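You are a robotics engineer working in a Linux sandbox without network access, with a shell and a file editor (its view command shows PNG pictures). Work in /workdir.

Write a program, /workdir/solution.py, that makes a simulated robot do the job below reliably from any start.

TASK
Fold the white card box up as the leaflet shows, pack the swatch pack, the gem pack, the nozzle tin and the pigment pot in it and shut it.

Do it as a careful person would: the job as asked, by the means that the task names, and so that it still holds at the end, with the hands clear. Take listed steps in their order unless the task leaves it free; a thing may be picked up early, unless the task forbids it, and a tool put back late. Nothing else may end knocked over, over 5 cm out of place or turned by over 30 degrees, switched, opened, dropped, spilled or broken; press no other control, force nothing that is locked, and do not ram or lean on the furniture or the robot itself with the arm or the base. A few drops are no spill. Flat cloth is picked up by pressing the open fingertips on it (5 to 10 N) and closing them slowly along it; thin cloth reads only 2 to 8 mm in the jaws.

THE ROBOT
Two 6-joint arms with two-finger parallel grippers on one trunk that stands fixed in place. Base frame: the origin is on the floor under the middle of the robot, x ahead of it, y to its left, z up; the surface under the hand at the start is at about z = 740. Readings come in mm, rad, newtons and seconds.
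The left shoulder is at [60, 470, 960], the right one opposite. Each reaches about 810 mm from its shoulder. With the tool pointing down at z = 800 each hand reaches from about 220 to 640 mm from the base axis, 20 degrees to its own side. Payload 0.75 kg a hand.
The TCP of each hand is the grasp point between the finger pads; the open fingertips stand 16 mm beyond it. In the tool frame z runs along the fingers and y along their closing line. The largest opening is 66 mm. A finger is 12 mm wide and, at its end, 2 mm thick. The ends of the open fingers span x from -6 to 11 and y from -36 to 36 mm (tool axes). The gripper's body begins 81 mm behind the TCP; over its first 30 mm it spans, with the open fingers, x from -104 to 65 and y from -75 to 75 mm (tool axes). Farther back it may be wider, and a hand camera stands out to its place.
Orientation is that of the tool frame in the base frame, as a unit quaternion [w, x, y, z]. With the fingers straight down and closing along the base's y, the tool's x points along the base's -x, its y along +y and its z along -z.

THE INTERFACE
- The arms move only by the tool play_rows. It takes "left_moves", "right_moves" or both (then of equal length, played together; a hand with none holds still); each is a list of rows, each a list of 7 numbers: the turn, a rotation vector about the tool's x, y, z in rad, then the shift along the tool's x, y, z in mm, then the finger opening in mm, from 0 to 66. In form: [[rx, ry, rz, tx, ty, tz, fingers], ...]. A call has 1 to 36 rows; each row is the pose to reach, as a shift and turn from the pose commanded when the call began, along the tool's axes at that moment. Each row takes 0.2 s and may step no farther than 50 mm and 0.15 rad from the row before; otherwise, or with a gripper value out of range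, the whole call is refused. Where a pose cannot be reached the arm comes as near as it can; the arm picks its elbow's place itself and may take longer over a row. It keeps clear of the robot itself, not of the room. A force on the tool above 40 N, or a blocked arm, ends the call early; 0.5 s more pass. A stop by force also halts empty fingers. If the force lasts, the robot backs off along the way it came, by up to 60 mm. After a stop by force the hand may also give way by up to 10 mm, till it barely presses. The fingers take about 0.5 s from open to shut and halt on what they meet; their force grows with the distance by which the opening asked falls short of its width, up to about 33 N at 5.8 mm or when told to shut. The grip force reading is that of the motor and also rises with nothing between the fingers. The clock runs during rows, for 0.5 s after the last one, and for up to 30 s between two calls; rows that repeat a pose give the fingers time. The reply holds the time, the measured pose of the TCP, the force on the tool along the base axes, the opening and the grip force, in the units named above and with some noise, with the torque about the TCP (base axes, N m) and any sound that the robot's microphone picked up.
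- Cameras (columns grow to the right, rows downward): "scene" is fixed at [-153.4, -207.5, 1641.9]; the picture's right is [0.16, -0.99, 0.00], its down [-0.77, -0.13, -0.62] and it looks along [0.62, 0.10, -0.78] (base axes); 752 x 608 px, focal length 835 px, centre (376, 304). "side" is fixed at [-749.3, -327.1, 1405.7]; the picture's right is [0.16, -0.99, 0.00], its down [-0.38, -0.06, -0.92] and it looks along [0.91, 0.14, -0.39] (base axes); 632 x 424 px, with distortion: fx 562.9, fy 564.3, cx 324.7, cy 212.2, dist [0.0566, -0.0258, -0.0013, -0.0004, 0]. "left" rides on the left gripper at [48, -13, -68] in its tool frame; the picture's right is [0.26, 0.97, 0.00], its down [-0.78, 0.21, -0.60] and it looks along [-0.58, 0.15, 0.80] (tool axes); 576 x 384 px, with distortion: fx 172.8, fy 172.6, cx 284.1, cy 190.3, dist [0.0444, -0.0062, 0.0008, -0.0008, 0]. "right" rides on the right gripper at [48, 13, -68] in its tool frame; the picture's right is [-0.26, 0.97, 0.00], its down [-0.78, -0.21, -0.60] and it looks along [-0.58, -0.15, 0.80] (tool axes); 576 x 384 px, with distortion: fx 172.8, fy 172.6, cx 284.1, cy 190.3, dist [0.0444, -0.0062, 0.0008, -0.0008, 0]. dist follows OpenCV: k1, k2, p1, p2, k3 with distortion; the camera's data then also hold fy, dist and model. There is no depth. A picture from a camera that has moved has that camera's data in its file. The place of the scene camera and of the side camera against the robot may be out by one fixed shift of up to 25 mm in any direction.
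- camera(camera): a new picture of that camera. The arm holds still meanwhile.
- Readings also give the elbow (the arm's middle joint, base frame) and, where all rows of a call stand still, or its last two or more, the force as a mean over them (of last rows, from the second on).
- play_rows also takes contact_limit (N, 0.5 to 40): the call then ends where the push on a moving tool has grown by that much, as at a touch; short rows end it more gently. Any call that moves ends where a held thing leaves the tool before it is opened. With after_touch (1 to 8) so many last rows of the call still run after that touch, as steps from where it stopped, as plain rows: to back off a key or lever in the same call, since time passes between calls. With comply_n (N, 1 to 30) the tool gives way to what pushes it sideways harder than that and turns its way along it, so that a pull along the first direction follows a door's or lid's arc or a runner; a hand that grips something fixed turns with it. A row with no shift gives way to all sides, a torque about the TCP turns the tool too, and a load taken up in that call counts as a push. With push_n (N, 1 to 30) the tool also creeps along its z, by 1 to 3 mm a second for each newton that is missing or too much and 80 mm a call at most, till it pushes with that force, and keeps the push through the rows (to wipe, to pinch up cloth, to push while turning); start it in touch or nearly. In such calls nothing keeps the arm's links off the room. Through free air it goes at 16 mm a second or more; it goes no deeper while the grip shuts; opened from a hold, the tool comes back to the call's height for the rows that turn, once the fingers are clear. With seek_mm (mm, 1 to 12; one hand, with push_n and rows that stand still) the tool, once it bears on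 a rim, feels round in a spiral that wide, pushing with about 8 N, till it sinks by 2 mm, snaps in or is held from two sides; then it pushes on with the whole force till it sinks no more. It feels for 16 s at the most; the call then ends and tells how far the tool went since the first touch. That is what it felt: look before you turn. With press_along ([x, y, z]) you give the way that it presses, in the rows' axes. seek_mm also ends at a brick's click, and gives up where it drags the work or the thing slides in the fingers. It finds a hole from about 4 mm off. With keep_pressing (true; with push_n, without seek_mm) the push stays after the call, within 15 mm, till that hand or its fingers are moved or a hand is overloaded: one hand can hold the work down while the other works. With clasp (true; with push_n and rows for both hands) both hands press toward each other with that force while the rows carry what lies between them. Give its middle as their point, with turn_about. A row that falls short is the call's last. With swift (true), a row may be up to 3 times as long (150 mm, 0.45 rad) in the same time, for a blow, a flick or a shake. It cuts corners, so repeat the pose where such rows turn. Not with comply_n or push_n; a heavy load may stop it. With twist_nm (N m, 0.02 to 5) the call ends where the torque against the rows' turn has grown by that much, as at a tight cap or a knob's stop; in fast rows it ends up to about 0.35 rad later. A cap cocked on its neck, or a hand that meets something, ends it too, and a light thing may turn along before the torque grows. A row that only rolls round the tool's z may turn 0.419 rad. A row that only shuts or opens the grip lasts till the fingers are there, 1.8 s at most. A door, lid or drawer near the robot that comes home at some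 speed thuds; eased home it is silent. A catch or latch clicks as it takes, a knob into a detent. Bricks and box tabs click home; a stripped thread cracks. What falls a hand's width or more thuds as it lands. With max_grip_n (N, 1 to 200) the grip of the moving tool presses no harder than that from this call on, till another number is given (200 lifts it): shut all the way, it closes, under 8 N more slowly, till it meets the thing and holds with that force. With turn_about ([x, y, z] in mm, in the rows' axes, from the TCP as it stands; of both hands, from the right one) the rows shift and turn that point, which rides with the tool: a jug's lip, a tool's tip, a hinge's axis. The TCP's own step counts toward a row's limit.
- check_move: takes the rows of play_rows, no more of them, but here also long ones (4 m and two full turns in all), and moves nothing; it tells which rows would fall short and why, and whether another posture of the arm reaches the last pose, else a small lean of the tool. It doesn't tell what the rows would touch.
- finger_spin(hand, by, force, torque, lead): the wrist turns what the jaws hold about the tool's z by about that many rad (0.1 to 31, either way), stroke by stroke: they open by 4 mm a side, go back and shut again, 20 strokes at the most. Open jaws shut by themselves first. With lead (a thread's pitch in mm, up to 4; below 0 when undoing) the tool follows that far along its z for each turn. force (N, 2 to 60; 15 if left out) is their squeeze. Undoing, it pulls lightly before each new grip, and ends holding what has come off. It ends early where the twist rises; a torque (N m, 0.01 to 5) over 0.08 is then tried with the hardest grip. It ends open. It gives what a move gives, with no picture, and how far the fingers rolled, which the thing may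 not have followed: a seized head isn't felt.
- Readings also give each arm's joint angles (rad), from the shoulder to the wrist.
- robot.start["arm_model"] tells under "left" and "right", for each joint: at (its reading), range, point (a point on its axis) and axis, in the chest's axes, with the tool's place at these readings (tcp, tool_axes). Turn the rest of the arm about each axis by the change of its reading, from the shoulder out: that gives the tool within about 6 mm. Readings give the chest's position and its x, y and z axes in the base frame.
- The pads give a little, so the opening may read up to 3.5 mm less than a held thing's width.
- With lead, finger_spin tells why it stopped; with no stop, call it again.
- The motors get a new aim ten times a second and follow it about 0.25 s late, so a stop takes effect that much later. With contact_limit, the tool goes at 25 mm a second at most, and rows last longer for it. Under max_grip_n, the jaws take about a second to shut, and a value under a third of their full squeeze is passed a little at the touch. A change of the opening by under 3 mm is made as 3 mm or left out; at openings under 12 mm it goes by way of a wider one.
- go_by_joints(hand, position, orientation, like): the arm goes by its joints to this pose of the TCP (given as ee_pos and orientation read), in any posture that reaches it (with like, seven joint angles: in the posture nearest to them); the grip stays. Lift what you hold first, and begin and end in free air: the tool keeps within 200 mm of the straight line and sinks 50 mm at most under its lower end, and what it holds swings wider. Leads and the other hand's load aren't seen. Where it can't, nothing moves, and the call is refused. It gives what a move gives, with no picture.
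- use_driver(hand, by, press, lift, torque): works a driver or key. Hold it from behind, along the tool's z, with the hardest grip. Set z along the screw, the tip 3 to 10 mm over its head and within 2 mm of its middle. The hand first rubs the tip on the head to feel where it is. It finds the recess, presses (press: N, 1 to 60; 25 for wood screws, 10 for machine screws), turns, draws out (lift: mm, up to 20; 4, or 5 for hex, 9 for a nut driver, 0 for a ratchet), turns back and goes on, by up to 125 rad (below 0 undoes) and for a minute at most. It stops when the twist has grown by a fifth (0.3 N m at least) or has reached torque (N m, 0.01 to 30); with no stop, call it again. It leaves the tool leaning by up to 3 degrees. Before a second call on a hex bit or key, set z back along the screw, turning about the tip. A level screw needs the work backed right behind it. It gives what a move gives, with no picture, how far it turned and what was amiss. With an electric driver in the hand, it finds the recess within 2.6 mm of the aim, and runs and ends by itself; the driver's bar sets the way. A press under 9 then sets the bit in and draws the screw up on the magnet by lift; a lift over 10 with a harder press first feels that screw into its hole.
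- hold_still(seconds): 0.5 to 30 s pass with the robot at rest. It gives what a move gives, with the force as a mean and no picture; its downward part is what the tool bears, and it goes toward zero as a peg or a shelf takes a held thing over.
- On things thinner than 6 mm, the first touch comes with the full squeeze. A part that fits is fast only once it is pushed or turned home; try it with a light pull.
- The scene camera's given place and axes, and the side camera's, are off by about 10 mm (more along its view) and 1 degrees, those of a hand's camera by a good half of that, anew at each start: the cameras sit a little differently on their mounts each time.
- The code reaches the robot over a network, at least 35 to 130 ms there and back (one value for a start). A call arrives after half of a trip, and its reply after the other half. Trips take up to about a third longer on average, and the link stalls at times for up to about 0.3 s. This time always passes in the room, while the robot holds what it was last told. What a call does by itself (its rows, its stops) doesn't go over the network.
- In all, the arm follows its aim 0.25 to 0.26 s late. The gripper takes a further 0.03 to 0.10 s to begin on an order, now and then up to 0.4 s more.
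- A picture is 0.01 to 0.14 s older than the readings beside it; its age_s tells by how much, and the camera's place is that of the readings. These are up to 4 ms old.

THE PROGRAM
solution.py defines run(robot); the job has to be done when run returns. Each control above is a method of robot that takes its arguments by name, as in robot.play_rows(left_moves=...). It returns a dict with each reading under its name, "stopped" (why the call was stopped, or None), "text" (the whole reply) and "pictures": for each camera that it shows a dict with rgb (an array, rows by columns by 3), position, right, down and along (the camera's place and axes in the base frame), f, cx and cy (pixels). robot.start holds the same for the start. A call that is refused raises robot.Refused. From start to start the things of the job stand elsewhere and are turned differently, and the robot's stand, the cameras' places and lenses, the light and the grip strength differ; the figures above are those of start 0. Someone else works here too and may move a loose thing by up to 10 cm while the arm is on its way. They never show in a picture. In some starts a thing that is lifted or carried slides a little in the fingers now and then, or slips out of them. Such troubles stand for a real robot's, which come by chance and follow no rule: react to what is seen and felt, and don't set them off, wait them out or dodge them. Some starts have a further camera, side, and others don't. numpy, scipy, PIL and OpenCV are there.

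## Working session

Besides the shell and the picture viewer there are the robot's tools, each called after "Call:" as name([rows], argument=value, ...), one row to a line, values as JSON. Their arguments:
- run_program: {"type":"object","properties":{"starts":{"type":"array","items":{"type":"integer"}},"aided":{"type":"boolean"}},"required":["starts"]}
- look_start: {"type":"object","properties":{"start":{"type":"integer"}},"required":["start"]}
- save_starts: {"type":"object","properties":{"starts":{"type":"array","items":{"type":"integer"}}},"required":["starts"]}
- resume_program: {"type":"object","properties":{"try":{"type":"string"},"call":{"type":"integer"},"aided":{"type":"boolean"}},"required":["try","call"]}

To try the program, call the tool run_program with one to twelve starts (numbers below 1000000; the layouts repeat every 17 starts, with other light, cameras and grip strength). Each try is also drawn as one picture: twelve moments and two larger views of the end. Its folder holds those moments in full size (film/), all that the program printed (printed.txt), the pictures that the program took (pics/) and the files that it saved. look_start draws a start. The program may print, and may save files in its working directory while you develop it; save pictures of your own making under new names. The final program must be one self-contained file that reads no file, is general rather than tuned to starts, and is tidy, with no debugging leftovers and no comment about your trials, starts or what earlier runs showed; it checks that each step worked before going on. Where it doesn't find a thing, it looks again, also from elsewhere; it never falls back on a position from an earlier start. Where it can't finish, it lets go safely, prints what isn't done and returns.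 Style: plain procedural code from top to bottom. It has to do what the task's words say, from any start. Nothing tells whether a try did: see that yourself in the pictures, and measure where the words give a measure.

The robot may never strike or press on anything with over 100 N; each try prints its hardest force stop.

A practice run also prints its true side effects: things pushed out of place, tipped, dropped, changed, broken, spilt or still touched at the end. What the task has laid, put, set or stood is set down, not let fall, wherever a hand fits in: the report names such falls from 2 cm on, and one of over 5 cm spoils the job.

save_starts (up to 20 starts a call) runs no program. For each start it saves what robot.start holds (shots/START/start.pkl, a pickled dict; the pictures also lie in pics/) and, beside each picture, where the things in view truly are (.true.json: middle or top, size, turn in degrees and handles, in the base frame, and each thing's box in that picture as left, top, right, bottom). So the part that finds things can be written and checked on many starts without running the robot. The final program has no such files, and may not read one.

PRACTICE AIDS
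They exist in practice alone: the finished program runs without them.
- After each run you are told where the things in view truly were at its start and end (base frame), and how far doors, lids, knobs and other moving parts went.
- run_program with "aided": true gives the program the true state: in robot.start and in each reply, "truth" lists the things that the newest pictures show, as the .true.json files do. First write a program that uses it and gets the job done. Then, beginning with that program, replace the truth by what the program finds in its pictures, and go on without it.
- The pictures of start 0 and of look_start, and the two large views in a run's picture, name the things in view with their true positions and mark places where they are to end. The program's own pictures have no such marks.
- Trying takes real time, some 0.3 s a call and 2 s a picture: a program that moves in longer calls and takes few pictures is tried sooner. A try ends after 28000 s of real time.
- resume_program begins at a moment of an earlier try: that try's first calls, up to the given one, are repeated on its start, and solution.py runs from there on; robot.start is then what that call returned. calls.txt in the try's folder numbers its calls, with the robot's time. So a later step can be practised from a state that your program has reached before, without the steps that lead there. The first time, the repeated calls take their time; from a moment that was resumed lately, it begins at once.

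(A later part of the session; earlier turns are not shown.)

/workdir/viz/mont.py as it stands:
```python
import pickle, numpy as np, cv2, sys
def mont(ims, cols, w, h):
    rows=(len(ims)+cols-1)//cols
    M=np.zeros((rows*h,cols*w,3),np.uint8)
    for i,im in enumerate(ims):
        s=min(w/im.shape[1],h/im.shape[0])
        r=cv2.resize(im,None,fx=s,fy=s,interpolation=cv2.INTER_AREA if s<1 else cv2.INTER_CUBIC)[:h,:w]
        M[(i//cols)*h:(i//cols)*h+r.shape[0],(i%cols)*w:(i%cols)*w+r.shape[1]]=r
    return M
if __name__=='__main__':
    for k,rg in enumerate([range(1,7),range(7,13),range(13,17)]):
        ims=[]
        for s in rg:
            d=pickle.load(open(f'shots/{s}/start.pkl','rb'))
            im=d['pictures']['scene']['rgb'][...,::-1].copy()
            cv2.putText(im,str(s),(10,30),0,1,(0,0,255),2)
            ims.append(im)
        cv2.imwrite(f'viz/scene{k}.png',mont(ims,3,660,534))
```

```bash
cd /workdir && cat src/plan.py src/look.py src/job.py
```

```text
# ---------------------------------------------------------------- choosing postures that fit

BODY = np.array([[[-24, -76, -96], [26, 76, -71]], [[-138, -25, -133], [15, 25, -93]], [[20, -29, -88], [64, 29, -54]], [[-28, -28, -232], [28, 28, -96]]], float)
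PARK = np.array([0.35, -0.35, 1.85, 0.0, 1.55, 0.35])
PLATFORM_X, PLATFORM_Z = 186.0, 862.0
BODY_DOTS = np.concatenate([block_dots(lo, hi) for lo, hi in BODY])
FINGER_DOTS = np.array([[x0 + (x1 - x0) * f, 2 + 26 * f, 16 - 70 * f] for x0, x1 in ((-1.4, -26), (8.5, 26)) for f in (0.25, 0.5, 0.75, 1)])


def carry(T, P):
    """Points P of the frames T (..., 4, 4) in the base frame."""
    return P @ np.swapaxes(T[..., :3, :3], -1, -2) + T[..., None, :3, 3]


def hand_dots(T, width):
    fingers = FINGER_DOTS + np.multiply.outer(np.broadcast_to(width, T.shape[:-2]), [[0, 0.5, 0]])
    return np.concatenate([carry(T, BODY_DOTS), carry(T, fingers), carry(T, fingers * [1, -1, 1])], -2)


def gaps(T, width, dots):
    """For each tool pose, how near the points come to the hand's body and to its fingers."""
    if dots.size == 0 or T.size == 0:
        return np.full((2,) + T.shape[:-2], 99.0)
    x, y, z = np.moveaxis((dots - T[..., None, :3, 3]).astype(np.float32) @ T[..., :3, :3].astype(np.float32), -1, 0)
    y = np.abs(y)
    body = np.min([np.maximum(np.maximum(np.abs(x - (a[0] + b[0]) / 2) - (b[0] - a[0]) / 2, y - b[1]),
                              np.abs(z - (a[2] + b[2]) / 2) - (b[2] - a[2]) / 2).min(-1) for a, b in BODY.tolist()], 0)
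    y, up = y - np.asarray(width, np.float32)[..., None] / 2, np.minimum(16 - z, 68)
    finger = np.max([z - 16, -72 - z, 0.08 * up - y, 0.93 * (y - 2 - 0.39 * up), 0.95 * (x - 8.5 - 0.26 * up), 0.95 * (-1.4 - 0.36 * up - x)], 0)
    return np.array([body, finger.min(-1)])


def reach(h, T):
    """Joint angles for many tool poses, and for each how many mm it has to spare."""
    s = SIDE[h]
    w = T[..., :3, 3] - HAND * T[..., :3, 2] - shoulder(h)
    far = np.linalg.norm(w, axis=-1)
    e = np.arccos(np.clip((far ** 2 - UPPER ** 2 - FORE ** 2) / (2 * UPPER * FORE), -1, 1))
    a = np.arccos(w[..., 2] / far) - np.arctan2(FORE * np.sin(e), UPPER + FORE * np.cos(e))
    yaw = np.arctan2(w[..., 1], w[..., 0])
    F = Rot.from_euler('ZY', np.stack([yaw, a + e], -1).reshape(-1, 2)).as_matrix().reshape(w.shape + (3,))
    M = np.swapaxes(F, -1, -2) @ T[..., :3, :3]
    q = np.stack([s * yaw, a - BEND, e + BEND, s * np.arctan2(M[..., 1, 2], M[..., 0, 2]), np.arccos(np.clip(M[..., 2, 2], -1, 1)),
                  s * np.arctan2(M[..., 2, 1], -M[..., 2, 0])], -1) - S.arm[h].off
    room = np.min([597 - far, 200 * (Q_HI[1] - 0.01 - q[..., 1]), 150 * (q[..., 4] - 0.2),
                   150 * np.minimum(Q_HI - q, q - Q_LO)[..., 2:].min(-1)], 0)
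    return q, room


def forearm_dots(h, T):
    """Points along the forearm, from the wrist back, for tool poses T."""
    wrist = T[..., :3, 3] - HAND * T[..., :3, 2]
    w = wrist - shoulder(h)
    half = np.linalg.norm(w, axis=-1, keepdims=True) / 2
    elbow = shoulder(h) + w / 2 + unit(UP - unit(w) * unit(w)[..., 2:]) * np.sqrt(np.maximum(303 ** 2 - half ** 2, 0))
    return wrist[..., None, :] + (elbow - wrist)[..., None, :] * np.linspace(0, 0.6, 6)[:, None]


def arm_gaps(h, T, width, others, widths):
    """How much room is left between one arm at each of the poses T and the other arm at each of its poses."""
    own, far = hand_dots(T, width), forearm_dots(OTHER[h], others)
    hands = gaps(others[:, None], widths[:, None], own).min(0) - 10
    return np.min([hands, gaps(others[:, None], widths[:, None], forearm_dots(h, T))[0] - 58, gaps(T, width, far[:, None])[0] - 58], 0)


def room_dots(without=None):
    """Points on the things that no hand may touch."""
    return np.concatenate([S.leaflet] + [apply(T, ITEMS[name]) for name, T in S.items.items() if name != without])


def fixed_gap(P):
    """How far sets of points keep from the robot's platform and from the walls."""
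    walls = -(P @ S.walls[:, :3].T + S.walls[:, 3]).max(-1, initial=-99)
    return np.minimum(np.maximum(P[..., 0] - PLATFORM_X, P[..., 2] - PLATFORM_Z), walls).min(-1)


def leaflet_gap(h, T):
    """How far the forearm keeps from the leaflet at tool poses T."""
    return np.minimum(cKDTree(S.leaflet).query(forearm_dots(h, T), distance_upper_bound=200)[0].min(-1), 200) - 55


def leeway(h, T, width, dots, touched=None):
    """The least margins (reach, table, platform, things) of paths T (count, steps, 4, 4); the fingers may meet `touched`."""
    q, room = reach(h, T)
    margins = np.full((len(T), 4), -99.0)
    margins[:, 0] = room.min(1) - S.slack - 500 * (np.abs(np.diff(q, axis=1, prepend=q[:, :1])).max((1, 2)) > 2)
    ok = margins[:, 0] > 0
    if ok.any():
        P = hand_dots(T[ok], width[ok])
        margins[ok, 1] = P[..., :len(BODY_DOTS), 2].min((1, 2)) - S.B[2, 3] - 7
        margins[ok, 2] = np.minimum(fixed_gap(P), leaflet_gap(h, T[ok])).min(1) - S.slack
    ok = margins[:, :3].min(1) > 0
    margins[ok, 3] = 99
    for k in range(T.shape[1]):
        body, finger = gaps(T[ok, k], width[ok, k], dots[k] if isinstance(dots, list) else dots)
        margins[ok, 3] = np.min([margins[ok, 3], body - 4, 2 * finger], 0)
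        if touched is not None:
            margins[ok, 3] = np.minimum(margins[ok, 3], gaps(T[ok, k], width[ok, k], touched[k])[0] - 2)
        ok &= margins[:, 3] > 0
    return margins


def strain(margins):
    """A cost that grows as margins run out."""
    return np.where(margins > 0, np.exp(-np.maximum(margins, 0) / 10), 50 - margins).sum(-1)


def stance(tilt, lean, flip):
    """Fingers down and closing along x, then tilted along y and leaned toward +x (degrees)."""
    return ry(np.radians(lean)) @ rx(np.radians(tilt)) @ np.array([[0, flip, 0], [flip, 0, 0], [0, 0, -1.0]])


def on_tip(R, point, across=0.0, down=-UP):
    """The tool pose with the lower corner of a fingertip (`across` along the tool's y) at a point."""
    corner = TIP + [5 * np.clip(8 * (down @ R[:, 0]), -1, 1), across, 0]
    return pose(R, np.asarray(point, float) - R @ corner)


def option(h, poses, widths, cost=0.0, **more):
    return SimpleNamespace(hand=h, T=np.array(poses), width=np.broadcast_to(widths, len(poses)).astype(float), cost=cost, **more)


def ranked(options, dots, touched=None):
    """The options that fit, the roomiest first."""
    for h in SIDE:
        own = [o for o in options if o.hand == h]
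        if own:
            margins = leeway(h, np.array([o.T for o in own]), np.array([o.width for o in own]), dots, touched)
            for o, m in zip(own, margins):
                o.margins, o.score = m, o.cost + strain(m)
    return sorted([o for o in options if o.score < 50], key=lambda o: o.score)


def best(options, dots, what):
    found = ranked(options, dots)
    if not found:
        raise Trouble('no posture fits to ' + what)
    return found[0]


def holds(spots, widths, near=None):
    """Ways to press the fingertips down on spots of the box (its own frame)."""
    out = []
    for h in SIDE:
        home = apply(inv(S.B), shoulder(h))
        for way in np.arctan2(home[1], home[0]) + np.radians([-75, -50, -25, 0, 25, 50, 75]):
            for tilt, flip in product((8, 18, 28, 38), (1, -1)):
                R = rz(way + np.pi / 2) @ stance(tilt, 0, flip)
                for T in [S.B @ on_tip(R, spot) for spot in spots]:
                    cost = tilt / 150 + (0 if near is None else np.linalg.norm((T[:3, 3] - near)[:2]) / 250)
                    out += [option(h, [shift(70 * UP) @ T, T], width, cost + 0.25 * k) for k, width in enumerate(widths)]
    return out


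def best_pair(workers, holders, what, shy=0.0):
    """The best way to work with one hand while the other holds."""
    pick, least = None, 50
    for w in workers[:40]:
        others = [o for o in holders if o.hand != w.hand and o.score + w.score < least][:600]
        if others:
            gap = arm_gaps(w.hand, w.T, w.width, np.array([o.T[-1] for o in others]), np.array([o.width[-1] for o in others])).min(1)
            total = w.score + np.array([o.score for o in others]) + 1.5 * strain(gap[:, None]) + shy * np.exp(-gap / 20)
            if total.min() < least:
                pick, least = (w, others[total.argmin()]), total.min()
    if pick is None:
        raise Trouble('no two postures fit to ' + what)
    return pick


def viewpoints(dots, tilts=(12, 25, 40)):
    """Tool poses from which a hand's camera sees these points past its fingers, the best first."""
    target, options = dots.mean(0), []
    for h in SIDE:
        home, lens = np.arctan2(*(shoulder(h) - target)[1::-1]), S.lens[h]
        for (way, tilt), roll in product([(0, 0)] + list(product((-70, -25, 25, 70), tilts)), range(0, 360, 30)):
            R = rz(home + np.radians(way + 90)) @ stance(tilt, 0, 1) @ rz(np.radians(roll))
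            for far in (220, 280, 350, 440):
                T = pose(R, target - R @ (MOUNT[h][:3, 3] + far * unit([-0.15, 0, 1])))
                seen = np.nan_to_num(pixels(lens['open'], project(lens, T @ S.arm[h].mount, dots))).mean()
                options.append(option(h, [T], 66, 2.5 * (1 - seen) + far / 300 + tilt / 100))
    found = [o for o in ranked(options, np.concatenate([raised_dots(), room_dots()])) if min(o.margins[3] - 20, *o.margins[1:3]) > 20]
    for o in found:
        o.q, o.eye = reach(o.hand, o.T[0])[0], apply(o.T[0], MOUNT[o.hand][:3, 3])
    return found


def clearances(h, path, width):
    """The room along a joint path: from platform and walls, the leaflet, the other arm, the table, things, and of what is held."""
    T, other = np.array([fk(h, q + S.arm[h].off) for q in path]), OTHER[h]
    dots, P, widths = np.concatenate([raised_dots(), room_dots(S.held)]), hand_dots(T, width), np.full(len(T), width)
    room = [fixed_gap(P) + 10, np.minimum(gaps(T, widths, S.leaflet).min(0) - 25, leaflet_gap(h, T)),
            arm_gaps(h, T, widths, aimed(other)[None], np.array([S.arm[other].grip]))[0] + 10,
            P[..., 2].min(1) - S.B[2, 3] - 25, gaps(T, widths, dots).min(0)]
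    if S.held:
        room.append(cKDTree(dots).query(carry(T @ S.in_hand, ITEMS[S.held]))[0].min(1))
    return np.array(room)


def stopovers(h, q):
    """Postures above q and drawn back from it, through which a way may lead."""
    T = fk(h, q + S.arm[h].off)
    inward = unit((shoulder(h) - T[:3, 3]) * [1, 1, 0])
    steps = [z * UP + d * inward for z, d in product((25, 60, 120), (0, 40, 100, 170))] + [-d * T[:3, 2] for d in (50, 110)]
    stops, room = reach(h, np.array([shift(step) @ T for step in steps]))
    return list(stops[room > 0]) + [np.r_[q[0], PARK[1:5], roll] for roll in (q[5], q[0])]


def travel(h, T, width=None):
    """Swing a hand through free air to a pose or to joint angles, by the shortest way that clears everything."""
    a = S.arm[h]
    if a.adrift:
        anchor(h, a.aim)
    width = a.grip if width is None else width
    ends = [a.aim, reach(h, T)[0] if T.ndim == 2 else T]
    need = np.minimum(clearances(h, ends, width).min(1, keepdims=True), 22) - 4
    stops = np.array(ends + stopovers(h, ends[0]) + stopovers(h, ends[1]) + [PARK])
    stops = stops[(clearances(h, stops, width) > need).all(0)]
    cost, lack = np.abs(stops[:, None] - stops) @ [3, 3, 2, 1, 1, 0.7] + 0.3, {}
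    while True:
        onward, way = dijkstra(cost, indices=1, return_predecessors=True)[1], [0]
        while way[-1] != 1:
            way.append(onward[way[-1]])
        legs = list(zip(way, way[1:]))
        if all(leg in lack for leg in legs):
            break
        for i, j in [leg for leg in legs if leg not in lack]:
            path = np.linspace(stops[i], stops[j], 3 + int(16 * np.abs(stops[i] - stops[j]).max()))
            lack[i, j] = lack[j, i] = np.maximum(need - clearances(h, path, width), 0).max(1)
            cost[[i, j], [j, i]] += 3 * lack[i, j].sum()
    if max(lack[leg][:3].max() for leg in legs) > 15:
        raise Trouble('no way is free for the %s hand' % h)
    swing({h: stops[way[1:]]}, {h: width})


def park(h):
    if np.abs(S.arm[h].aim - PARK).max() > 0.01:
        travel(h, PARK)

# ---------------------------------------------------------------- looking

OVERVIEW = np.array([[0.8, -0.2, 1.75, 0, 1.85, 0.8], [0.8, -0.05, 1.6, 0, 1.5, 0.8], [0.65, 0.15, 1.35, 0, 1.25, 0.55]])


def overview(aside=0.0):
    """Pictures of the whole table from high above it."""
    pics = []
    for h in SIDE:
        park(OTHER[h])
        for q in OVERVIEW:
            travel(h, q + aside * np.array([1, 0, 0, -1, 0, 4]), 66)
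            pics.append(take(h))
    return pics


def sight_in(count):
    """Calibrate both arms on the flat blank, with views from postures as unlike as may be."""
    options, fits = viewpoints(box_dots()[::3], (15, 30, 45)), []
    for h in SIDE:
        own = [o for o in options if o.hand == h][:250]
        park(OTHER[h])
        for k in range(count if own else 0):
            used = [v.q for v in S.views + fits if v.hand == h] + [PARK]
            o = max(own, key=lambda o: min(np.linalg.norm((o.q - q)[3:] * [1, 1.5, 0.7]) for q in used) - 0.8 * o.score)
            travel(h, o.q, (66, 30)[k % 2])
            S.pics.append(take(h))
            fits.append(see_flat(S.pics[-1], S.B))
        S.mounts[h] = fit_mount(h, [p for p in S.pics if p['cam'] == h])
    taken = len(S.views) + len(fits)
    if (keep_views(fits) < 2.5).sum() < 0.7 * taken:
        raise Trouble('the views of the flat box do not agree')


def survey(aside):
    """Find the blank, the table, the leaflet and the items, and calibrate the arms."""
    S.pics = overview(aside)
    S.lens, S.mounts = {}, {}
    for h in SIDE:
        own = [p for p in S.pics if p['cam'] == h]
        S.mounts[h] = fit_mount(h, own)
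        S.arm[h].mount = MOUNT[h] @ dpose(S.mounts[h][0])
        fingers = np.max([p['open'] for p in own], 0) * (np.arange(len(own[0]['open'])) < own[0]['cy'] + 25)[:, None]
        S.lens[h] = {**own[0], 'open': cv2.erode(fingers, np.ones((15, 15)), borderValue=0)}
    find_blank(S.pics)
    map_room(S.pics)
    sight_in(3)
    map_room(S.pics)
    note_items(S.pics, ITEMS)


def note_items(pics, names):
    """Take over the places of those of the items named that the pictures show beside the box."""
    box = cKDTree(box_dots()[:, :2])
    for name in names:
        S.items.update({name: T for T in [T for T in find_item(name, pics) if box.query(T[:2, 3])[0] > 14][:1]})


def seek_item(name):
    for aside in (0.0, 0.15, -0.15):
        found = find_item(name, overview(aside))
        if found:
            S.items[name] = found[0]
            return
    raise Trouble('the %s is not to be seen' % name)


def sure(fit, ranges):
    return fit.share > 0.6 and max(fit.sd[:2]) < 1.5 and all(sum(fit.agree[n] for n in family([name])) >= 12 for name in ranges)


def look(ranges=None, tilts=(12, 25, 40), least=1):
    """See where the box stands and how far its creases are bent; those in `ranges` may stand anywhere between two angles."""
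    ranges, pics = ranges or {}, []
    options = viewpoints(np.concatenate([box_dots()[::5]] + [box_dots([n]) for n in ranges]), tilts)
    for _ in range(3):
        if options:
            o = min(options, key=lambda o: o.score + 0.12 * np.abs(o.q - S.arm[o.hand].aim).sum())
            park(OTHER[o.hand])
            travel(o.hand, o.q, 66)
            pics.append(take(o.hand))
            options = [p for p in options if np.linalg.norm(p.eye - o.eye) > 110]
            fit = see_box(pics, S.B, S.ang, ranges)
            if sure(fit, ranges) and len(pics) >= least:
                break
    if not pics or fit.share < 0.5:
        pics += overview()
        fit = max([see_box(pics, B, S.ang, ranges) for B in [S.B] + search_box(pics, 6)], key=lambda f: sum(f.agree.values()) * f.share)
        if fit.share < 0.4:
            raise Trouble('the box is not to be seen')
    moved = fit.B @ inv(S.B)
    S.items.update({name: moved @ S.items[name] for name in S.packed})
    S.B, S.ang = fit.B, fit.angles
    note_items(pics, [name for name in ITEMS if name not in S.packed])
    return pics


def check_box(h):
    """Make sure from close by that the box still stands where it was seen."""
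    if not S.trusted:
        pic = take(h)
        e = edges_seen(pic, camera_pose(pic), frames(S.B, S.ang), list(PANELS), 9)
        if e.found.sum() < 0.35 * len(e.found) - 10:
            S.trusted = True
            raise Trouble('the box is not where it was')

# ---------------------------------------------------------------- the job

def find_everything():
    for h in SIDE:
        anchor(h, PARK)
    for aside in (0.0, 0.12, -0.12):
        try:
            survey(aside)
            break
        except Trouble as trouble:
            print('Looking again:', trouble)
    else:
        raise Trouble('the cameras do not show the flat box')
    for name in ITEMS:
        if name not in S.items:
            seek_item(name)


def centre_blank():
    """Slide the blank between the arms and finish the calibration there."""
    def calibrate_here():
        S.views = [v for v in S.views if v.place == 0]
        S.places = [S.places[0], place_of(S.B)]
        sight_in(4)
        S.pics = []
    places = standing_places()
    if not places:
        raise Trouble('there is no room to fold the box')
    slide(places[0], 12)
    persist(lambda: not S.pics, calibrate_here, None, 'the arms cannot be calibrated', 3)


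def fold_sides():
    for name in SIDES:
        stand_up(name, 80, 148)


def fold_ears():
    for name in EARS:
        persist(lambda: S.ang[name] > 72, lambda: fold_ear(name), {name: (-30, 130), PANELS[name].parent: (50, 100)}, 'the %s does not stay in' % name)


def fold_front():
    persist(lambda: S.ang['front wall'] > 28, raise_front, {'front wall': (0, 70), 'inner wall': (0, 45)}, 'the front wall does not stay up', 6)
    for _ in range(4):
        for name in SIDES:
            persist(lambda: S.ang[name] > 77, lambda: lay_over(name, 93), {name: (50, 100)}, 'the %s does not stay up' % name)
        try:
            lock_front()
            return look()
        except (Trouble, S.robot.Refused) as trouble:
            print('Trying again:', trouble)
            let_go()
            look({'front wall': (20, 95), 'wall top': (0, 92), 'inner wall': (10, 125)}, least=2)
    raise Trouble('the front wall does not lock')


def fold_lid():
    for name in WINGS:
        stand_up(name, 85, 162)
    stand_up('lid flap', 56, 105)
    persist(lambda: S.ang['back wall'] + S.ang['lid'] > 14, raise_lid, {'back wall': (0, 60)}, 'the lid does not stay up')


def pack_items():
    for name in ITEMS:
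        persist(lambda: name in S.packed, lambda: pack(name), None, 'the %s is not in the box' % name, 6)


def shut_box():
    persist(lambda: S.ang['back wall'] + S.ang['lid'] > 176, shut_lid, {'back wall': (10, 95), 'lid': (0, 100)}, 'the lid does not stay shut', 3)


STEPS = [('find the box and the items', find_everything), ('bring the box within reach', centre_blank), ('fold up the sides', fold_sides),
         ('fold in the ears', fold_ears), ('fold and lock the front wall', fold_front), ('fold the wings, the flap and the lid', fold_lid),
         ('pack the four items', pack_items), ('shut the box', shut_box)]


def run(robot):
    begin(robot)
    for k, (_, step) in enumerate(STEPS):
        try:
            step()
        except (Trouble, robot.Refused) as trouble:
            let_go()
            print('Stopped: %s. Not done: %s.' % (trouble, '; '.join(what for what, _ in STEPS[k:])))
            return
    for h in SIDE:
        park(h)
    print('The box is folded, packed and shut.')
```

```bash
cd /workdir && cat src/dev.py src/expA.py out.sh viz/lg.py; grep -n "def lock_front" -A48 old/src5/task.py
```

```text
import pickle, os, time, traceback, builtins
def print(*a):
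    with open('out.txt','a') as f: builtins.print(*a,file=f)
np.set_printoptions(precision=1, suppress=True, linewidth=200)
LOG=[]
SHORT={'right side':'S+','left side':'S-','right front ear':'F+','left front ear':'F-','right back ear':'B+','left back ear':'B-','front wall':'fw','wall top':'top','inner wall':'in','back wall':'bw','lid':'lid','right lid wing':'W+','left lid wing':'W-','lid flap':'flap'}
def fmt(v,d=0): return ','.join('%.*f'%(d,x) for x in v)
def pl(x): return fmt(np.array(x[:3])*[1,1,57.3])
class Spy:
    def __init__(s,robot,n=0): s.r=robot; s.start=robot.start; s.Refused=robot.Refused; s.n=n; s.truth={}; s.fresh={}; s.see(robot.start)
    def see(s,r):
        for t in r.get('truth') or []: k=t['name'].replace('white card box ',''); s.truth[k]=s.fresh[k]=t
    def __getattr__(s,k):
        def f(**kw):
            s.n+=1
            try: r=getattr(s.r,k)(**kw)
            except s.Refused as e: print('   ## refused',s.n,k,str(e)[:150]); raise
            for a in r:
                if 'out of reach' in a or not any(w in a for w in ('left','right','chest','clock','stopped','text','pictures','truth','taken','head pan','stops so far')): print('   ##',s.n,a,str(r[a])[:90])
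            if r.get('stopped') and ('held thing' not in r['stopped'] or S.held): print('   ##',s.n,r['stopped'][:90])
            if k=='camera': s.see(r)
            LOG.append(dict(n=s.n,call=k,kw=kw if k=='camera' else None,r={a:b for a,b in r.items() if a not in('pictures','text')},arm={h:dict(vars(a)) for h,a in S.arm.items()},B=S.B,ang=dict(S.ang),items=dict(S.items),fast=set(S.fast),by=[x.name for x in traceback.extract_stack()[-6:-1]]))
            return r
        return f
def mark(name):
    wait(0.5); pickle.dump((S.robot.n,{k:v for k,v in vars(S).items() if k!='robot'}),open('state_%s.pkl'%name,'wb')); pickle.dump(LOG,open('log.pkl','wb'))
    open('state_%s.key'%name,'w').write('%.1f %s'%(S.reading['clock'],S.reading['left_ee_pos']))
    print('== %s call %d t %.0f'%(name,S.robot.n,S.reading['clock']))
def restore(robot,path):
    n,d=pickle.load(open(path,'rb')); vars(S).update(d); S.robot=Spy(robot,n)
def box_err():
    b=S.robot.truth.get('white card box')
    if not b: return ''
    d=place_of(S.B)-[*b['centre'][:2],np.radians(b['yaw']-90),740]; d[2]=(d[2]+np.pi)%(2*np.pi)-np.pi
    return 'err '+fmt(d[:3]*[1,1,57.3])+(' TILT %d'%b['tilt'] if b['tilt']>1 else '')
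def peek(tag='',cams=('scene',)):
    S.robot.fresh={}
    for c in cams: S.robot.camera(camera=c)
    t=S.robot.fresh; b=t.get('white card box')
    print('  [%d] %s:'%(S.robot.n,tag),b and fmt([*b['centre'],(b['yaw']-90)%360,b['tilt']]),' '.join('%s=%d'%(s,t[k]['now']) for k,s in SHORT.items() if k in t and abs(t[k]['now'])>1))
def ang(cam,*names):
    S.robot.fresh={}; S.robot.camera(camera=cam); t=S.robot.fresh; b=t.get('white card box')
    return ' '.join('%s=%.1f'%(s,t[k]['now']) for k,s in SHORT.items() if k in t and s in names)+(' box %d %d %d %d'%(*b['centre'],(b['yaw']-90)%360) if b else '')
def tell(h,tag=''):
    Bi=inv(S.B); a=apply(Bi@where(h),TIP); print('   ',S.robot.n,tag,h[0],fmt(a),'miss',fmt(a-apply(Bi@aimed(h),TIP),1),'F',fmt(Bi[:3,:3]@S.reading[h+'_wrist_force']),'w%.0f'%S.reading[h+'_grip_width'])
def item_errs():
    t=S.robot.truth
    return ' '.join('%s %s'%(k[:3],fmt(T[:2,3]-t[k]['centre'][:2])+(':%d'%((np.degrees(place_of(T)[2])-t[k]['yaw']+90)%180-90) if 'pack' in k else '')) for k,T in S.items.items() if k in t)
def hook(name,after=None,before=None):
    f=globals()[name]
    def g(*a,**k):
        if before: before(*a,**k)
        r=f(*a,**k)
        if after: after(r,*a,**k)
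        return r
    globals()[name]=g
SHOWN={}
def after_look(pics,ranges=None,*a,**k):
    t=S.robot.fresh; out=[]
    for n,s in SHORT.items():
        v=t[n]['now'] if n in t else np.nan
        if n in (ranges or {}) or abs(S.ang[n]-v)>4 or abs(v-SHOWN.get(n,0))>3: out.append('%s=%.0f/%.0f'%(s,S.ang[n],v)); SHOWN[n]=v
    print('    look[%d] n%d %s %s %s'%(S.robot.n,len(pics),pl(place_of(S.B)),box_err(),' '.join(out)))
def before_look(*a,**k): S.robot.fresh={}
hook('look',after_look,before_look)
def said(n): return lambda *a,**k: print('  [%d] %s %s'%(S.robot.n,n,' '.join(SHORT.get(x,str(x)) for x in a if isinstance(x,(str,int)))))
for n in 'nip_up lay_over fold_ear raise_front lock_front raise_lid shut_lid carry_item draw_item slide_leg seek_item overview'.split(): hook(n,None,said(n))
hook('keep_views',lambda r,fits: print('    views',' '.join('%s%d/%d'%(f.hand[0],f.agree,f.count) for f in fits),'| res',fmt(r,1),box_err(),'z%.1f'%S.B[2,3]))
hook('survey',lambda *a: print('    items',item_errs(),'| leaflet',fmt(S.leaflet[10]),'walls',len(S.walls)))
hook('hover_over',lambda o,name,p: print('    hover',o.hand[0],item_errs().partition(name[:3])[2].split(' ')[1:2],'to',fmt(o.goal[:3,3])))
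def steps(last=99):
    for k,(what,step) in list(enumerate(STEPS))[S.first:last]:
        step(); mark(str(k+1))
    if last>=len(STEPS):
        for h in SIDE: park(h)
def harness(robot,body,state=None):
    import glob
    if robot.start['clock']>0:
        key='%.1f %s'%(robot.start['clock'],robot.start['left_ee_pos'])
        state=state or [f[:-4]+'.pkl' for f in sorted(glob.glob('/workdir/runs/*/state_*.key')) if open(f).read()==key][-1]
        restore(robot,state); S.first=int(state.split('_')[-1][0]); print('from',state)
    else: begin(Spy(robot)); S.first=0
    try: body()
    except Exception as e:
        print('FAIL',repr(e)[:200],' < '.join('%s:%d'%(f.name,f.lineno) for f in traceback.extract_tb(e.__traceback__)[::-1] if f.name not in('g','f','<lambda>'))[:400]); mark('fail')
    pickle.dump(LOG,open('log.pkl','wb')); builtins.print(open('out.txt').read()[-200:])
def run(robot): harness(robot,steps)
#!/bin/bash
# compact view of dev logs: out.sh RUNPREFIX [from-step]
for d in /workdir/runs/$1*; do echo "##### $(basename $d)"; python3 - "$d/out.txt" "${2:-0}" <<'PY'
import sys,re
t=open(sys.argv[1]).read()
if sys.argv[2]!='0' and '== %s '%sys.argv[2] in t: t=t[t.index('== %s '%sys.argv[2]):]
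t=re.sub(r'\n    look\[\d+\] n1',' ->',t); t=re.sub(r'\n    look\[\d+\]',' ->',t); t=re.sub(r'\n    hover',' hover',t); t=re.sub(r'    views.*\| res','    res',t); t=re.sub(r' err (-?\d,){2}-?[01] ',' ',t)
print(re.sub(' +',' ',t).replace('\n [',' ['))
PY
done
import sys,pickle,glob,json,re
exec(''.join(open('/workdir/src/%s.py'%n).read() for n in 'kin ctl box vis see find plan look task fold job'.split()))
sys.path.insert(0,'/workdir/viz')
np.set_printoptions(precision=1,suppress=True,linewidth=200)
def fmt(v,d=0): return ','.join('%.*f'%(d,x) for x in v)
def rundir(run): return sorted(glob.glob('/workdir/runs/'+run+'*'))[-1]
def log(run): return {e['n']:e for e in pickle.load(open(rundir(run)+'/log.pkl','rb'))}
def state(run,name): vars(S).update(pickle.load(open(rundir(run)+'/state_%s.pkl'%name,'rb'))[1])
def at(e):
    S.arm={h:SimpleNamespace(**a) for h,a in e['arm'].items()}; S.B,S.ang,S.items,S.fast=e['B'],dict(e['ang']),dict(e['items']),e['fast']; S.reading={**{h+'_grip_width':S.arm[h].grip for h in SIDE},**e['r']}
    for h,a in S.arm.items():
        if h+'_ee_pos' in e['r']: a.q=read_q(e['r'],h)
def trace(run,a,b,hands=None):
    L=log(run); last={}
    for n in range(a,b+1):
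        e=L[n]
        if e['call']=='camera': print(n,'camera',e['kw']['camera']); continue
        at(e); Bi=inv(S.B); s='%d %s'%(n,'<'.join(x for x in e['by'][::-1] if x not in('g','<lambda>','play'))[:22])
        for h in hands or SIDE:
            p=apply(Bi@where(h),TIP); w=e['r'].get(h+'_grip_width',0); F=Bi[:3,:3]@e['r'][h+'_wrist_force']
            if h not in last or np.abs(last[h]-np.r_[p,w]).max()>0.4 or hands: s+=' |%s %s miss %s F %s w%.1f/%.0f f%.0f'%(h[0],fmt(p),fmt(p-apply(Bi@aimed(h),TIP),1),fmt(F),w,S.arm[h].grip,e['r'][h+'_finger_force'])
            last[h]=np.r_[p,w]
        print(s,e['r'].get('heard') or '')
def picture(run,n):
    L=log(run); cams=[k for k in sorted(L) if L[k]['call']=='camera']
    fs=sorted(glob.glob(rundir(run)+'/pics/*.png'),key=lambda f:int(re.search(r'(\d+)_\w+.png',f)[1]))[-len(cams):]
    f=fs[cams.index(n)]; at(L[n]); pic=json.load(open(f[:-4]+'.json')); pic['rgb']=cv2.imread(f)[...,::-1].copy()
    return prepare(pic,L[n]['kw']['camera'])
def overlay(pic,B,angles,tag='',z=2):
    im=cv2.resize(pic['rgb'][...,::-1],None,fx=z,fy=z,interpolation=cv2.INTER_CUBIC); e=edges_seen(pic,camera_pose(pic),frames(B,angles),list(PANELS),2)
    for a,o,n,f in zip(e.at,e.off,e.n,e.found):
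        p=(a-o*n)*z; cv2.circle(im,(int(p[0]),int(p[1])),1,(0,200,0) if f and abs(o)<1.3 else (0,0,255),-1)
    cv2.putText(im,tag,(4,20),0,.7,(0,0,255),2); return im
from mont import mont
if __name__=='__main__' and len(sys.argv)>3: trace(sys.argv[1],int(sys.argv[2]),int(sys.argv[3]),sys.argv[4:])
186:def lock_front():
187-    F = crease_frame('front wall')
188-    walls = np.concatenate([raised_dots(without=FRONT + ('right front ear', 'left front ear')), room_dots()])
189-    pinches = ranked(sweeps(F, [r + (-1,) for r in ROLL], (-35, -20, 20, 35), (-30, -20, -10, 10, 20, 30)), walls)
190-    presses = []
191-    for w in (-62, -48, 48, 62):
192-        for way in range(0, 360, 20):
193-            for tilt in (10, 20, 30, 40):
194-                for roll in (0, 90, 180, 270):
195-                    R = rz(np.radians(way)) @ stance(tilt, 0, 1) @ rz(np.radians(roll))
196-                    if abs(R[0, 0]) > 0.75 and (roll % 180 or R[0, 0] * R[2, 0] > 0):
197-                        T = S.B @ on_tip(R, [70.5, w, 58.5])
198-                        presses += [option(h, [shift([0, 0, 40]) @ T, T], 0, tilt / 60, tag=(w, way, tilt, roll)) for h in SIDE]
199-    presses = ranked(presses, room_dots())
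200-    ends = [option(p.hand, p.T[-1:], 10, score=p.score, tag=p.tag, margins=p.margins, whole=p) for p in pinches]
201-    pinch, push = best_pair(ends, presses, 'lock the front wall', 25)
202-    pinch = pinch.whole
203-    holders = ranked(holds('base', BASE_SPOTS, F[:3, 3]), raised_dots({'front wall': 85, 'wall top': 15, 'inner wall': 80}))
204-    holder = best_pair([pinch], holders, 'roll the front wall')[1]
205-    h, g = pinch.hand, push.hand
206-    def t(n): tell(g,n+' '+ang(h,'S+','S-','fw','top','in').split(' box')[0]+' w%.1f f%.1f'%(S.reading[h+'_grip_width'],S.reading[h+'_finger_force']))
207-    park(h)
208-    press(holder, 15)
209-    travel(h, pinch.T[0], 30)
210-    move(h, pinch.T[1], 15)
211-    settle(h)
212-    move(h, pinch.T[2:5], 4, pinch.width[2:5])
213-    S.arm[h].push = np.array([0, 0, -4.0])
214-    move(h, pinch.T[5:], 4, pinch.width[5:]); t('rolled')
215-    set_grip(h, 0)
216-    S.robot.hold_still(seconds=3); t('pinched')
217-    lean(h, [0, 0, -12])
218-    lean(h, [0, 0, -5]); t('leaned')
219-    S.ang.update({'front wall': 90, 'wall top': 58, 'inner wall': 121})
220-    lift_off(g)
221-    arrive(push, 8); mark('over')
222-    move(g, shift([0, 0, -1]) @ push.T[1], 2.5)
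223-    for f,p in ((20,10),(28,6),(28,3)):
224-        lean(g, [0, 0, -f]); set_grip(h,0,p); S.robot.hold_still(seconds=2); t('%d %d'%(f,p))
225-    lift_off(g); t('off')
226-    lean(h, [0, 0, 0])
227-    set_grip(h, 20); t('20')
228-
229-
230-def pinned(F, tag, pin, roll, width):
231-    """The tool pose with the inner fingertip on the card, `pin` mm inside of a crease, and the hand rolled inward."""
232-    tilt, flip, w = tag
233-    return F @ on_tip(stance(tilt, -roll, flip), [-pin, w, CARD / 2 - 1], -flip * width / 2)
234-
```

```bash
cd /workdir && python3 viz/lg.py 054_start8 372 412 | cut -c1-220; ls runs | tail -30 | tr '\n' ' '; ls runs/043*; cat runs/043*/printed.txt | head -40
```

```text
372 move<lay_over |l 374,115,327 miss 2.6,2.4,-1.7 F -1,-1,1 w65.5/66 f0 |r -58,-75,3 miss 0.6,2.8,0.9 F -8,9,7 w66.0/66 f0 
373 move<lift_off<lay_over |r -56,-80,13 miss 2.5,-1.5,4.7 F -1,1,-3 w66.0/66 f0 
374 move<lift_off<lay_over |r -58,-80,75 miss 0.3,-1.7,2.8 F 0,0,-3 w66.0/66 f0 
375 swing<travel<look |r -52,-34,155 miss 0.9,1.3,1.9 F 7,-7,0 w66.0/66 f0 
376 camera right
377 swing<travel<press<loc |l 374,124,327 miss 2.6,2.5,-1.5 F -0,-0,-0 w65.5/66 f0 |r -29,42,75 miss 0.9,-0.8,1.1 F 6,-3,-2 w27.2/26 f0 
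378 camera right
379 move<arrive<press<lock |r -30,44,13 miss 0.6,0.7,1.1 F 2,-1,3 w27.2/26 f0 
380 move<press<lock_front |r -30,44,4 miss -0.3,1.3,1.0 F -3,2,4 w27.2/26 f0 
381 lean<press<lock_front |r -30,45,3 miss -0.2,1.4,0.5 F 5,-4,22 w27.2/26 f0 
382 swing<travel<lock_fron |l 175,-30,129 miss -1.0,0.1,3.4 F 2,4,1 w29.8/30 f0 
383 move<lock_front<fold_f |l 175,-29,67 miss -1.0,1.1,0.8 F 0,-2,2 w29.8/30 f0 
384 settle<lock_front<fold |l 175,-30,67 miss -0.7,-0.1,1.4 F -0,-1,2 w29.8/30 f0 
385 move<lock_front<fold_f |l 77,-34,63 miss 4.5,-4.0,-0.1 F 8,6,3 w48.0/48 f0 
386 move<lock_front<fold_f |l 58,-35,60 miss -14.2,-5.1,43.7 F -2,3,30 w21.5/14 f10 
387 set_grip<lock_front<fo |l 61,-39,61 miss -11.3,-8.9,44.7 F 0,2,25 w0.0/0 f18 
388 wait<lock_front<fold_f 
389 lean<lock_front<fold_f 
390 lean<lock_front<fold_f 
391 move<lift_off<lock_fro |r -33,47,8 miss -2.4,3.6,-1.1 F 1,0,-3 w27.2/26 f0 
392 move<lift_off<lock_fro |r -27,44,74 miss 3.3,0.9,1.5 F 0,0,-3 w27.2/26 f0 
393 swing<travel<lock_fron |l 61,-39,59 miss -11.7,-8.9,43.1 F -3,-1,30 w0.0/0 f17 |r 35,79,216 miss -35.9,17.1,117.7 F 1,0,1 w0.0/0 f8 
394 swing<travel<lock_fron |r 72,62,99 miss 1.2,0.5,0.7 F -8,2,1 w0.0/0 f8 
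395 move<arrive<lock_front |r 70,61,65 miss -0.6,-1.2,-1.1 F 1,1,2 w0.0/0 f9 
396 move<lock_front<fold_f |r 70,60,59 miss -0.4,-2.0,1.1 F 1,0,3 w0.0/0 f8 
397 lean<lock_front<fold_f |l 61,-39,59 miss -11.9,-9.3,42.2 F -2,0,23 w0.0/0 f17 |r 70,60,57 miss -0.5,-1.9,-0.1 F 2,-2,21 w0.0/0 f9 
398 set_grip<lock_front<fo 
399 wait<lock_front<fold_f |r 70,60,57 miss -0.4,-1.8,-0.7 F 5,-3,21 w0.0/0 f9 
400 lean<lock_front<fold_f |r 70,60,56 miss -0.4,-1.7,-1.1 F 6,-2,27 w0.0/0 f8 
401 set_grip<lock_front<fo 
402 wait<lock_front<fold_f |l 61,-39,57 miss -11.9,-9.3,40.6 F -3,2,22 w0.0/0 f18 |r 70,60,56 miss -0.6,-1.7,-1.7 F 6,-3,27 w0.0/0 f9 
403 move<lift_off<lock_fro |r 68,61,64 miss -2.6,-1.3,0.2 F -0,-1,-2 w0.0/0 f9 
404 move<lift_off<lock_fro |r 72,60,130 miss 1.8,-2.2,3.0 F -0,-0,-3 w0.0/0 f8 
405 lean<lock_front<fold_f |r 73,60,132 miss 2.1,-2.4,4.9 F 1,-0,-3 w0.0/0 f9 
406 set_grip<lock_front<fo |l 64,-39,57 miss -8.3,-9.3,41.0 F 7,9,14 w30.5/30 f1 |r 73,60,133 miss 2.3,-2.4,5.3 F 0,-0,-3 w0.0/0 f9 
407 move<lift_off<lock_fro |l 65,-39,57 miss -7.3,-9.3,34.7 F 1,2,8 w30.2/30 f1 |r 73,60,134 miss 2.6,-2.4,6.0 F 1,-1,-2 w0.0/0 f9 
408 move<lift_off<lock_fro |l 74,-33,88 miss 0.9,-2.9,1.5 F 1,1,-2 w30.0/30 f0 |r 73,59,134 miss 2.8,-2.8,6.9 F -0,-1,-3 w0.0/0 f9 
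409 set_grip<let_go<fold_f |l 72,-35,94 miss -1.1,-1.9,6.3 F -9,-10,-1 w40.0/40 f0 |r 73,59,135 miss 2.8,-2.8,7.7 F 1,-0,-1 w0.0/0 f8 
410 move<lift_off<let_go<f |l 72,-35,99 miss -1.4,-2.2,4.8 F -5,-5,-2 w40.0/40 f0 |r 73,59,136 miss 3.0,-2.9,8.2 F 2,0,-2 w0.0/0 f8 
411 move<lift_off<let_go<f |l 73,-34,107 miss -0.0,-1.1,2.0 F 1,1,-2 w40.0/40 f0 
412 swing<travel<park<look |l 73,-35,110 miss -0.2,-1.7,5.5 F -6,-7,-0 w40.0/40 f0 |r -375,103,328 miss 0.3,4.6,-0.7 F -1,3,-4 w0.0/0 f8 
034_start8 035_start8 036_start8 037_start8 038_start8 039_start8 040_start8 041_start8 042_start8 043_start8 044_start8 045_start8 046_start8 047_start8 048_start8 049_start8 050_start8 051_start8 052_start18 052_start19 052_start22 052_start24 052_start27 052_start29 053_start18 053_start29 053_start8 054_start18 054_start29 054_start8 calls.txt
film
film.png
log.pkl
pics
printed.txt
solution.py
state_over.pkl
[370]  t=682: [ 419.   19. -263.] S+=84 S-=84 F+=82 F-=84 B+=85 B-=84 fw=45 top=1 in=19 bw=0
  rolled S+=84.6 S-=84.6 fw=90.6 top=36.1 in=104.0 w21.5 f22.5 r -30,43,3 miss 0.3,0.2,0.4 F -2,-1,20 w26
  pinched S+=87.6 S-=87.7 fw=90.5 top=58.7 in=120.6 w18.5 f20.3 r -30,43,3 miss 0.3,0.2,0.4 F -3,3,24 w26
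  leaned S+=87.7 S-=87.8 fw=90.5 top=60.0 in=119.5 w8.0 f22.2 r -30,42,3 miss 0.3,-0.4,0.5 F -0,-1,23 w26
== mark over call 397 t 730.2
   ## 400 heard click, click
  20 10 S+=89.0 S-=89.0 fw=89.6 top=87.2 in=93.3 w9.5 f9.3 r 72,62,56 miss 1.6,0.3,-1.3 F 1,3,24 w0
  28 6 S+=89.2 S-=89.2 fw=89.5 top=90.3 in=90.2 w9.2 f5.8 r 72,62,56 miss 1.3,0.4,-2.0 F -4,2,29 w0
  28 3 S+=89.2 S-=89.2 fw=89.5 top=90.4 in=90.1 w9.5 f2.7 r 72,62,56 miss 1.5,0.4,-1.9 F -5,3,31 w0
  off S+=89.2 S-=89.2 fw=89.5 top=90.4 in=90.1 w9.2 f2.9 r 75,62,132 miss 4.6,0.3,4.7 F -1,0,-3 w0
  20 S+=89.2 S-=89.2 fw=89.5 top=88.8 in=90.4 w20.2 f0.0 r 75,62,133 miss 4.7,0.0,5.6 F 1,0,-3 w0
```

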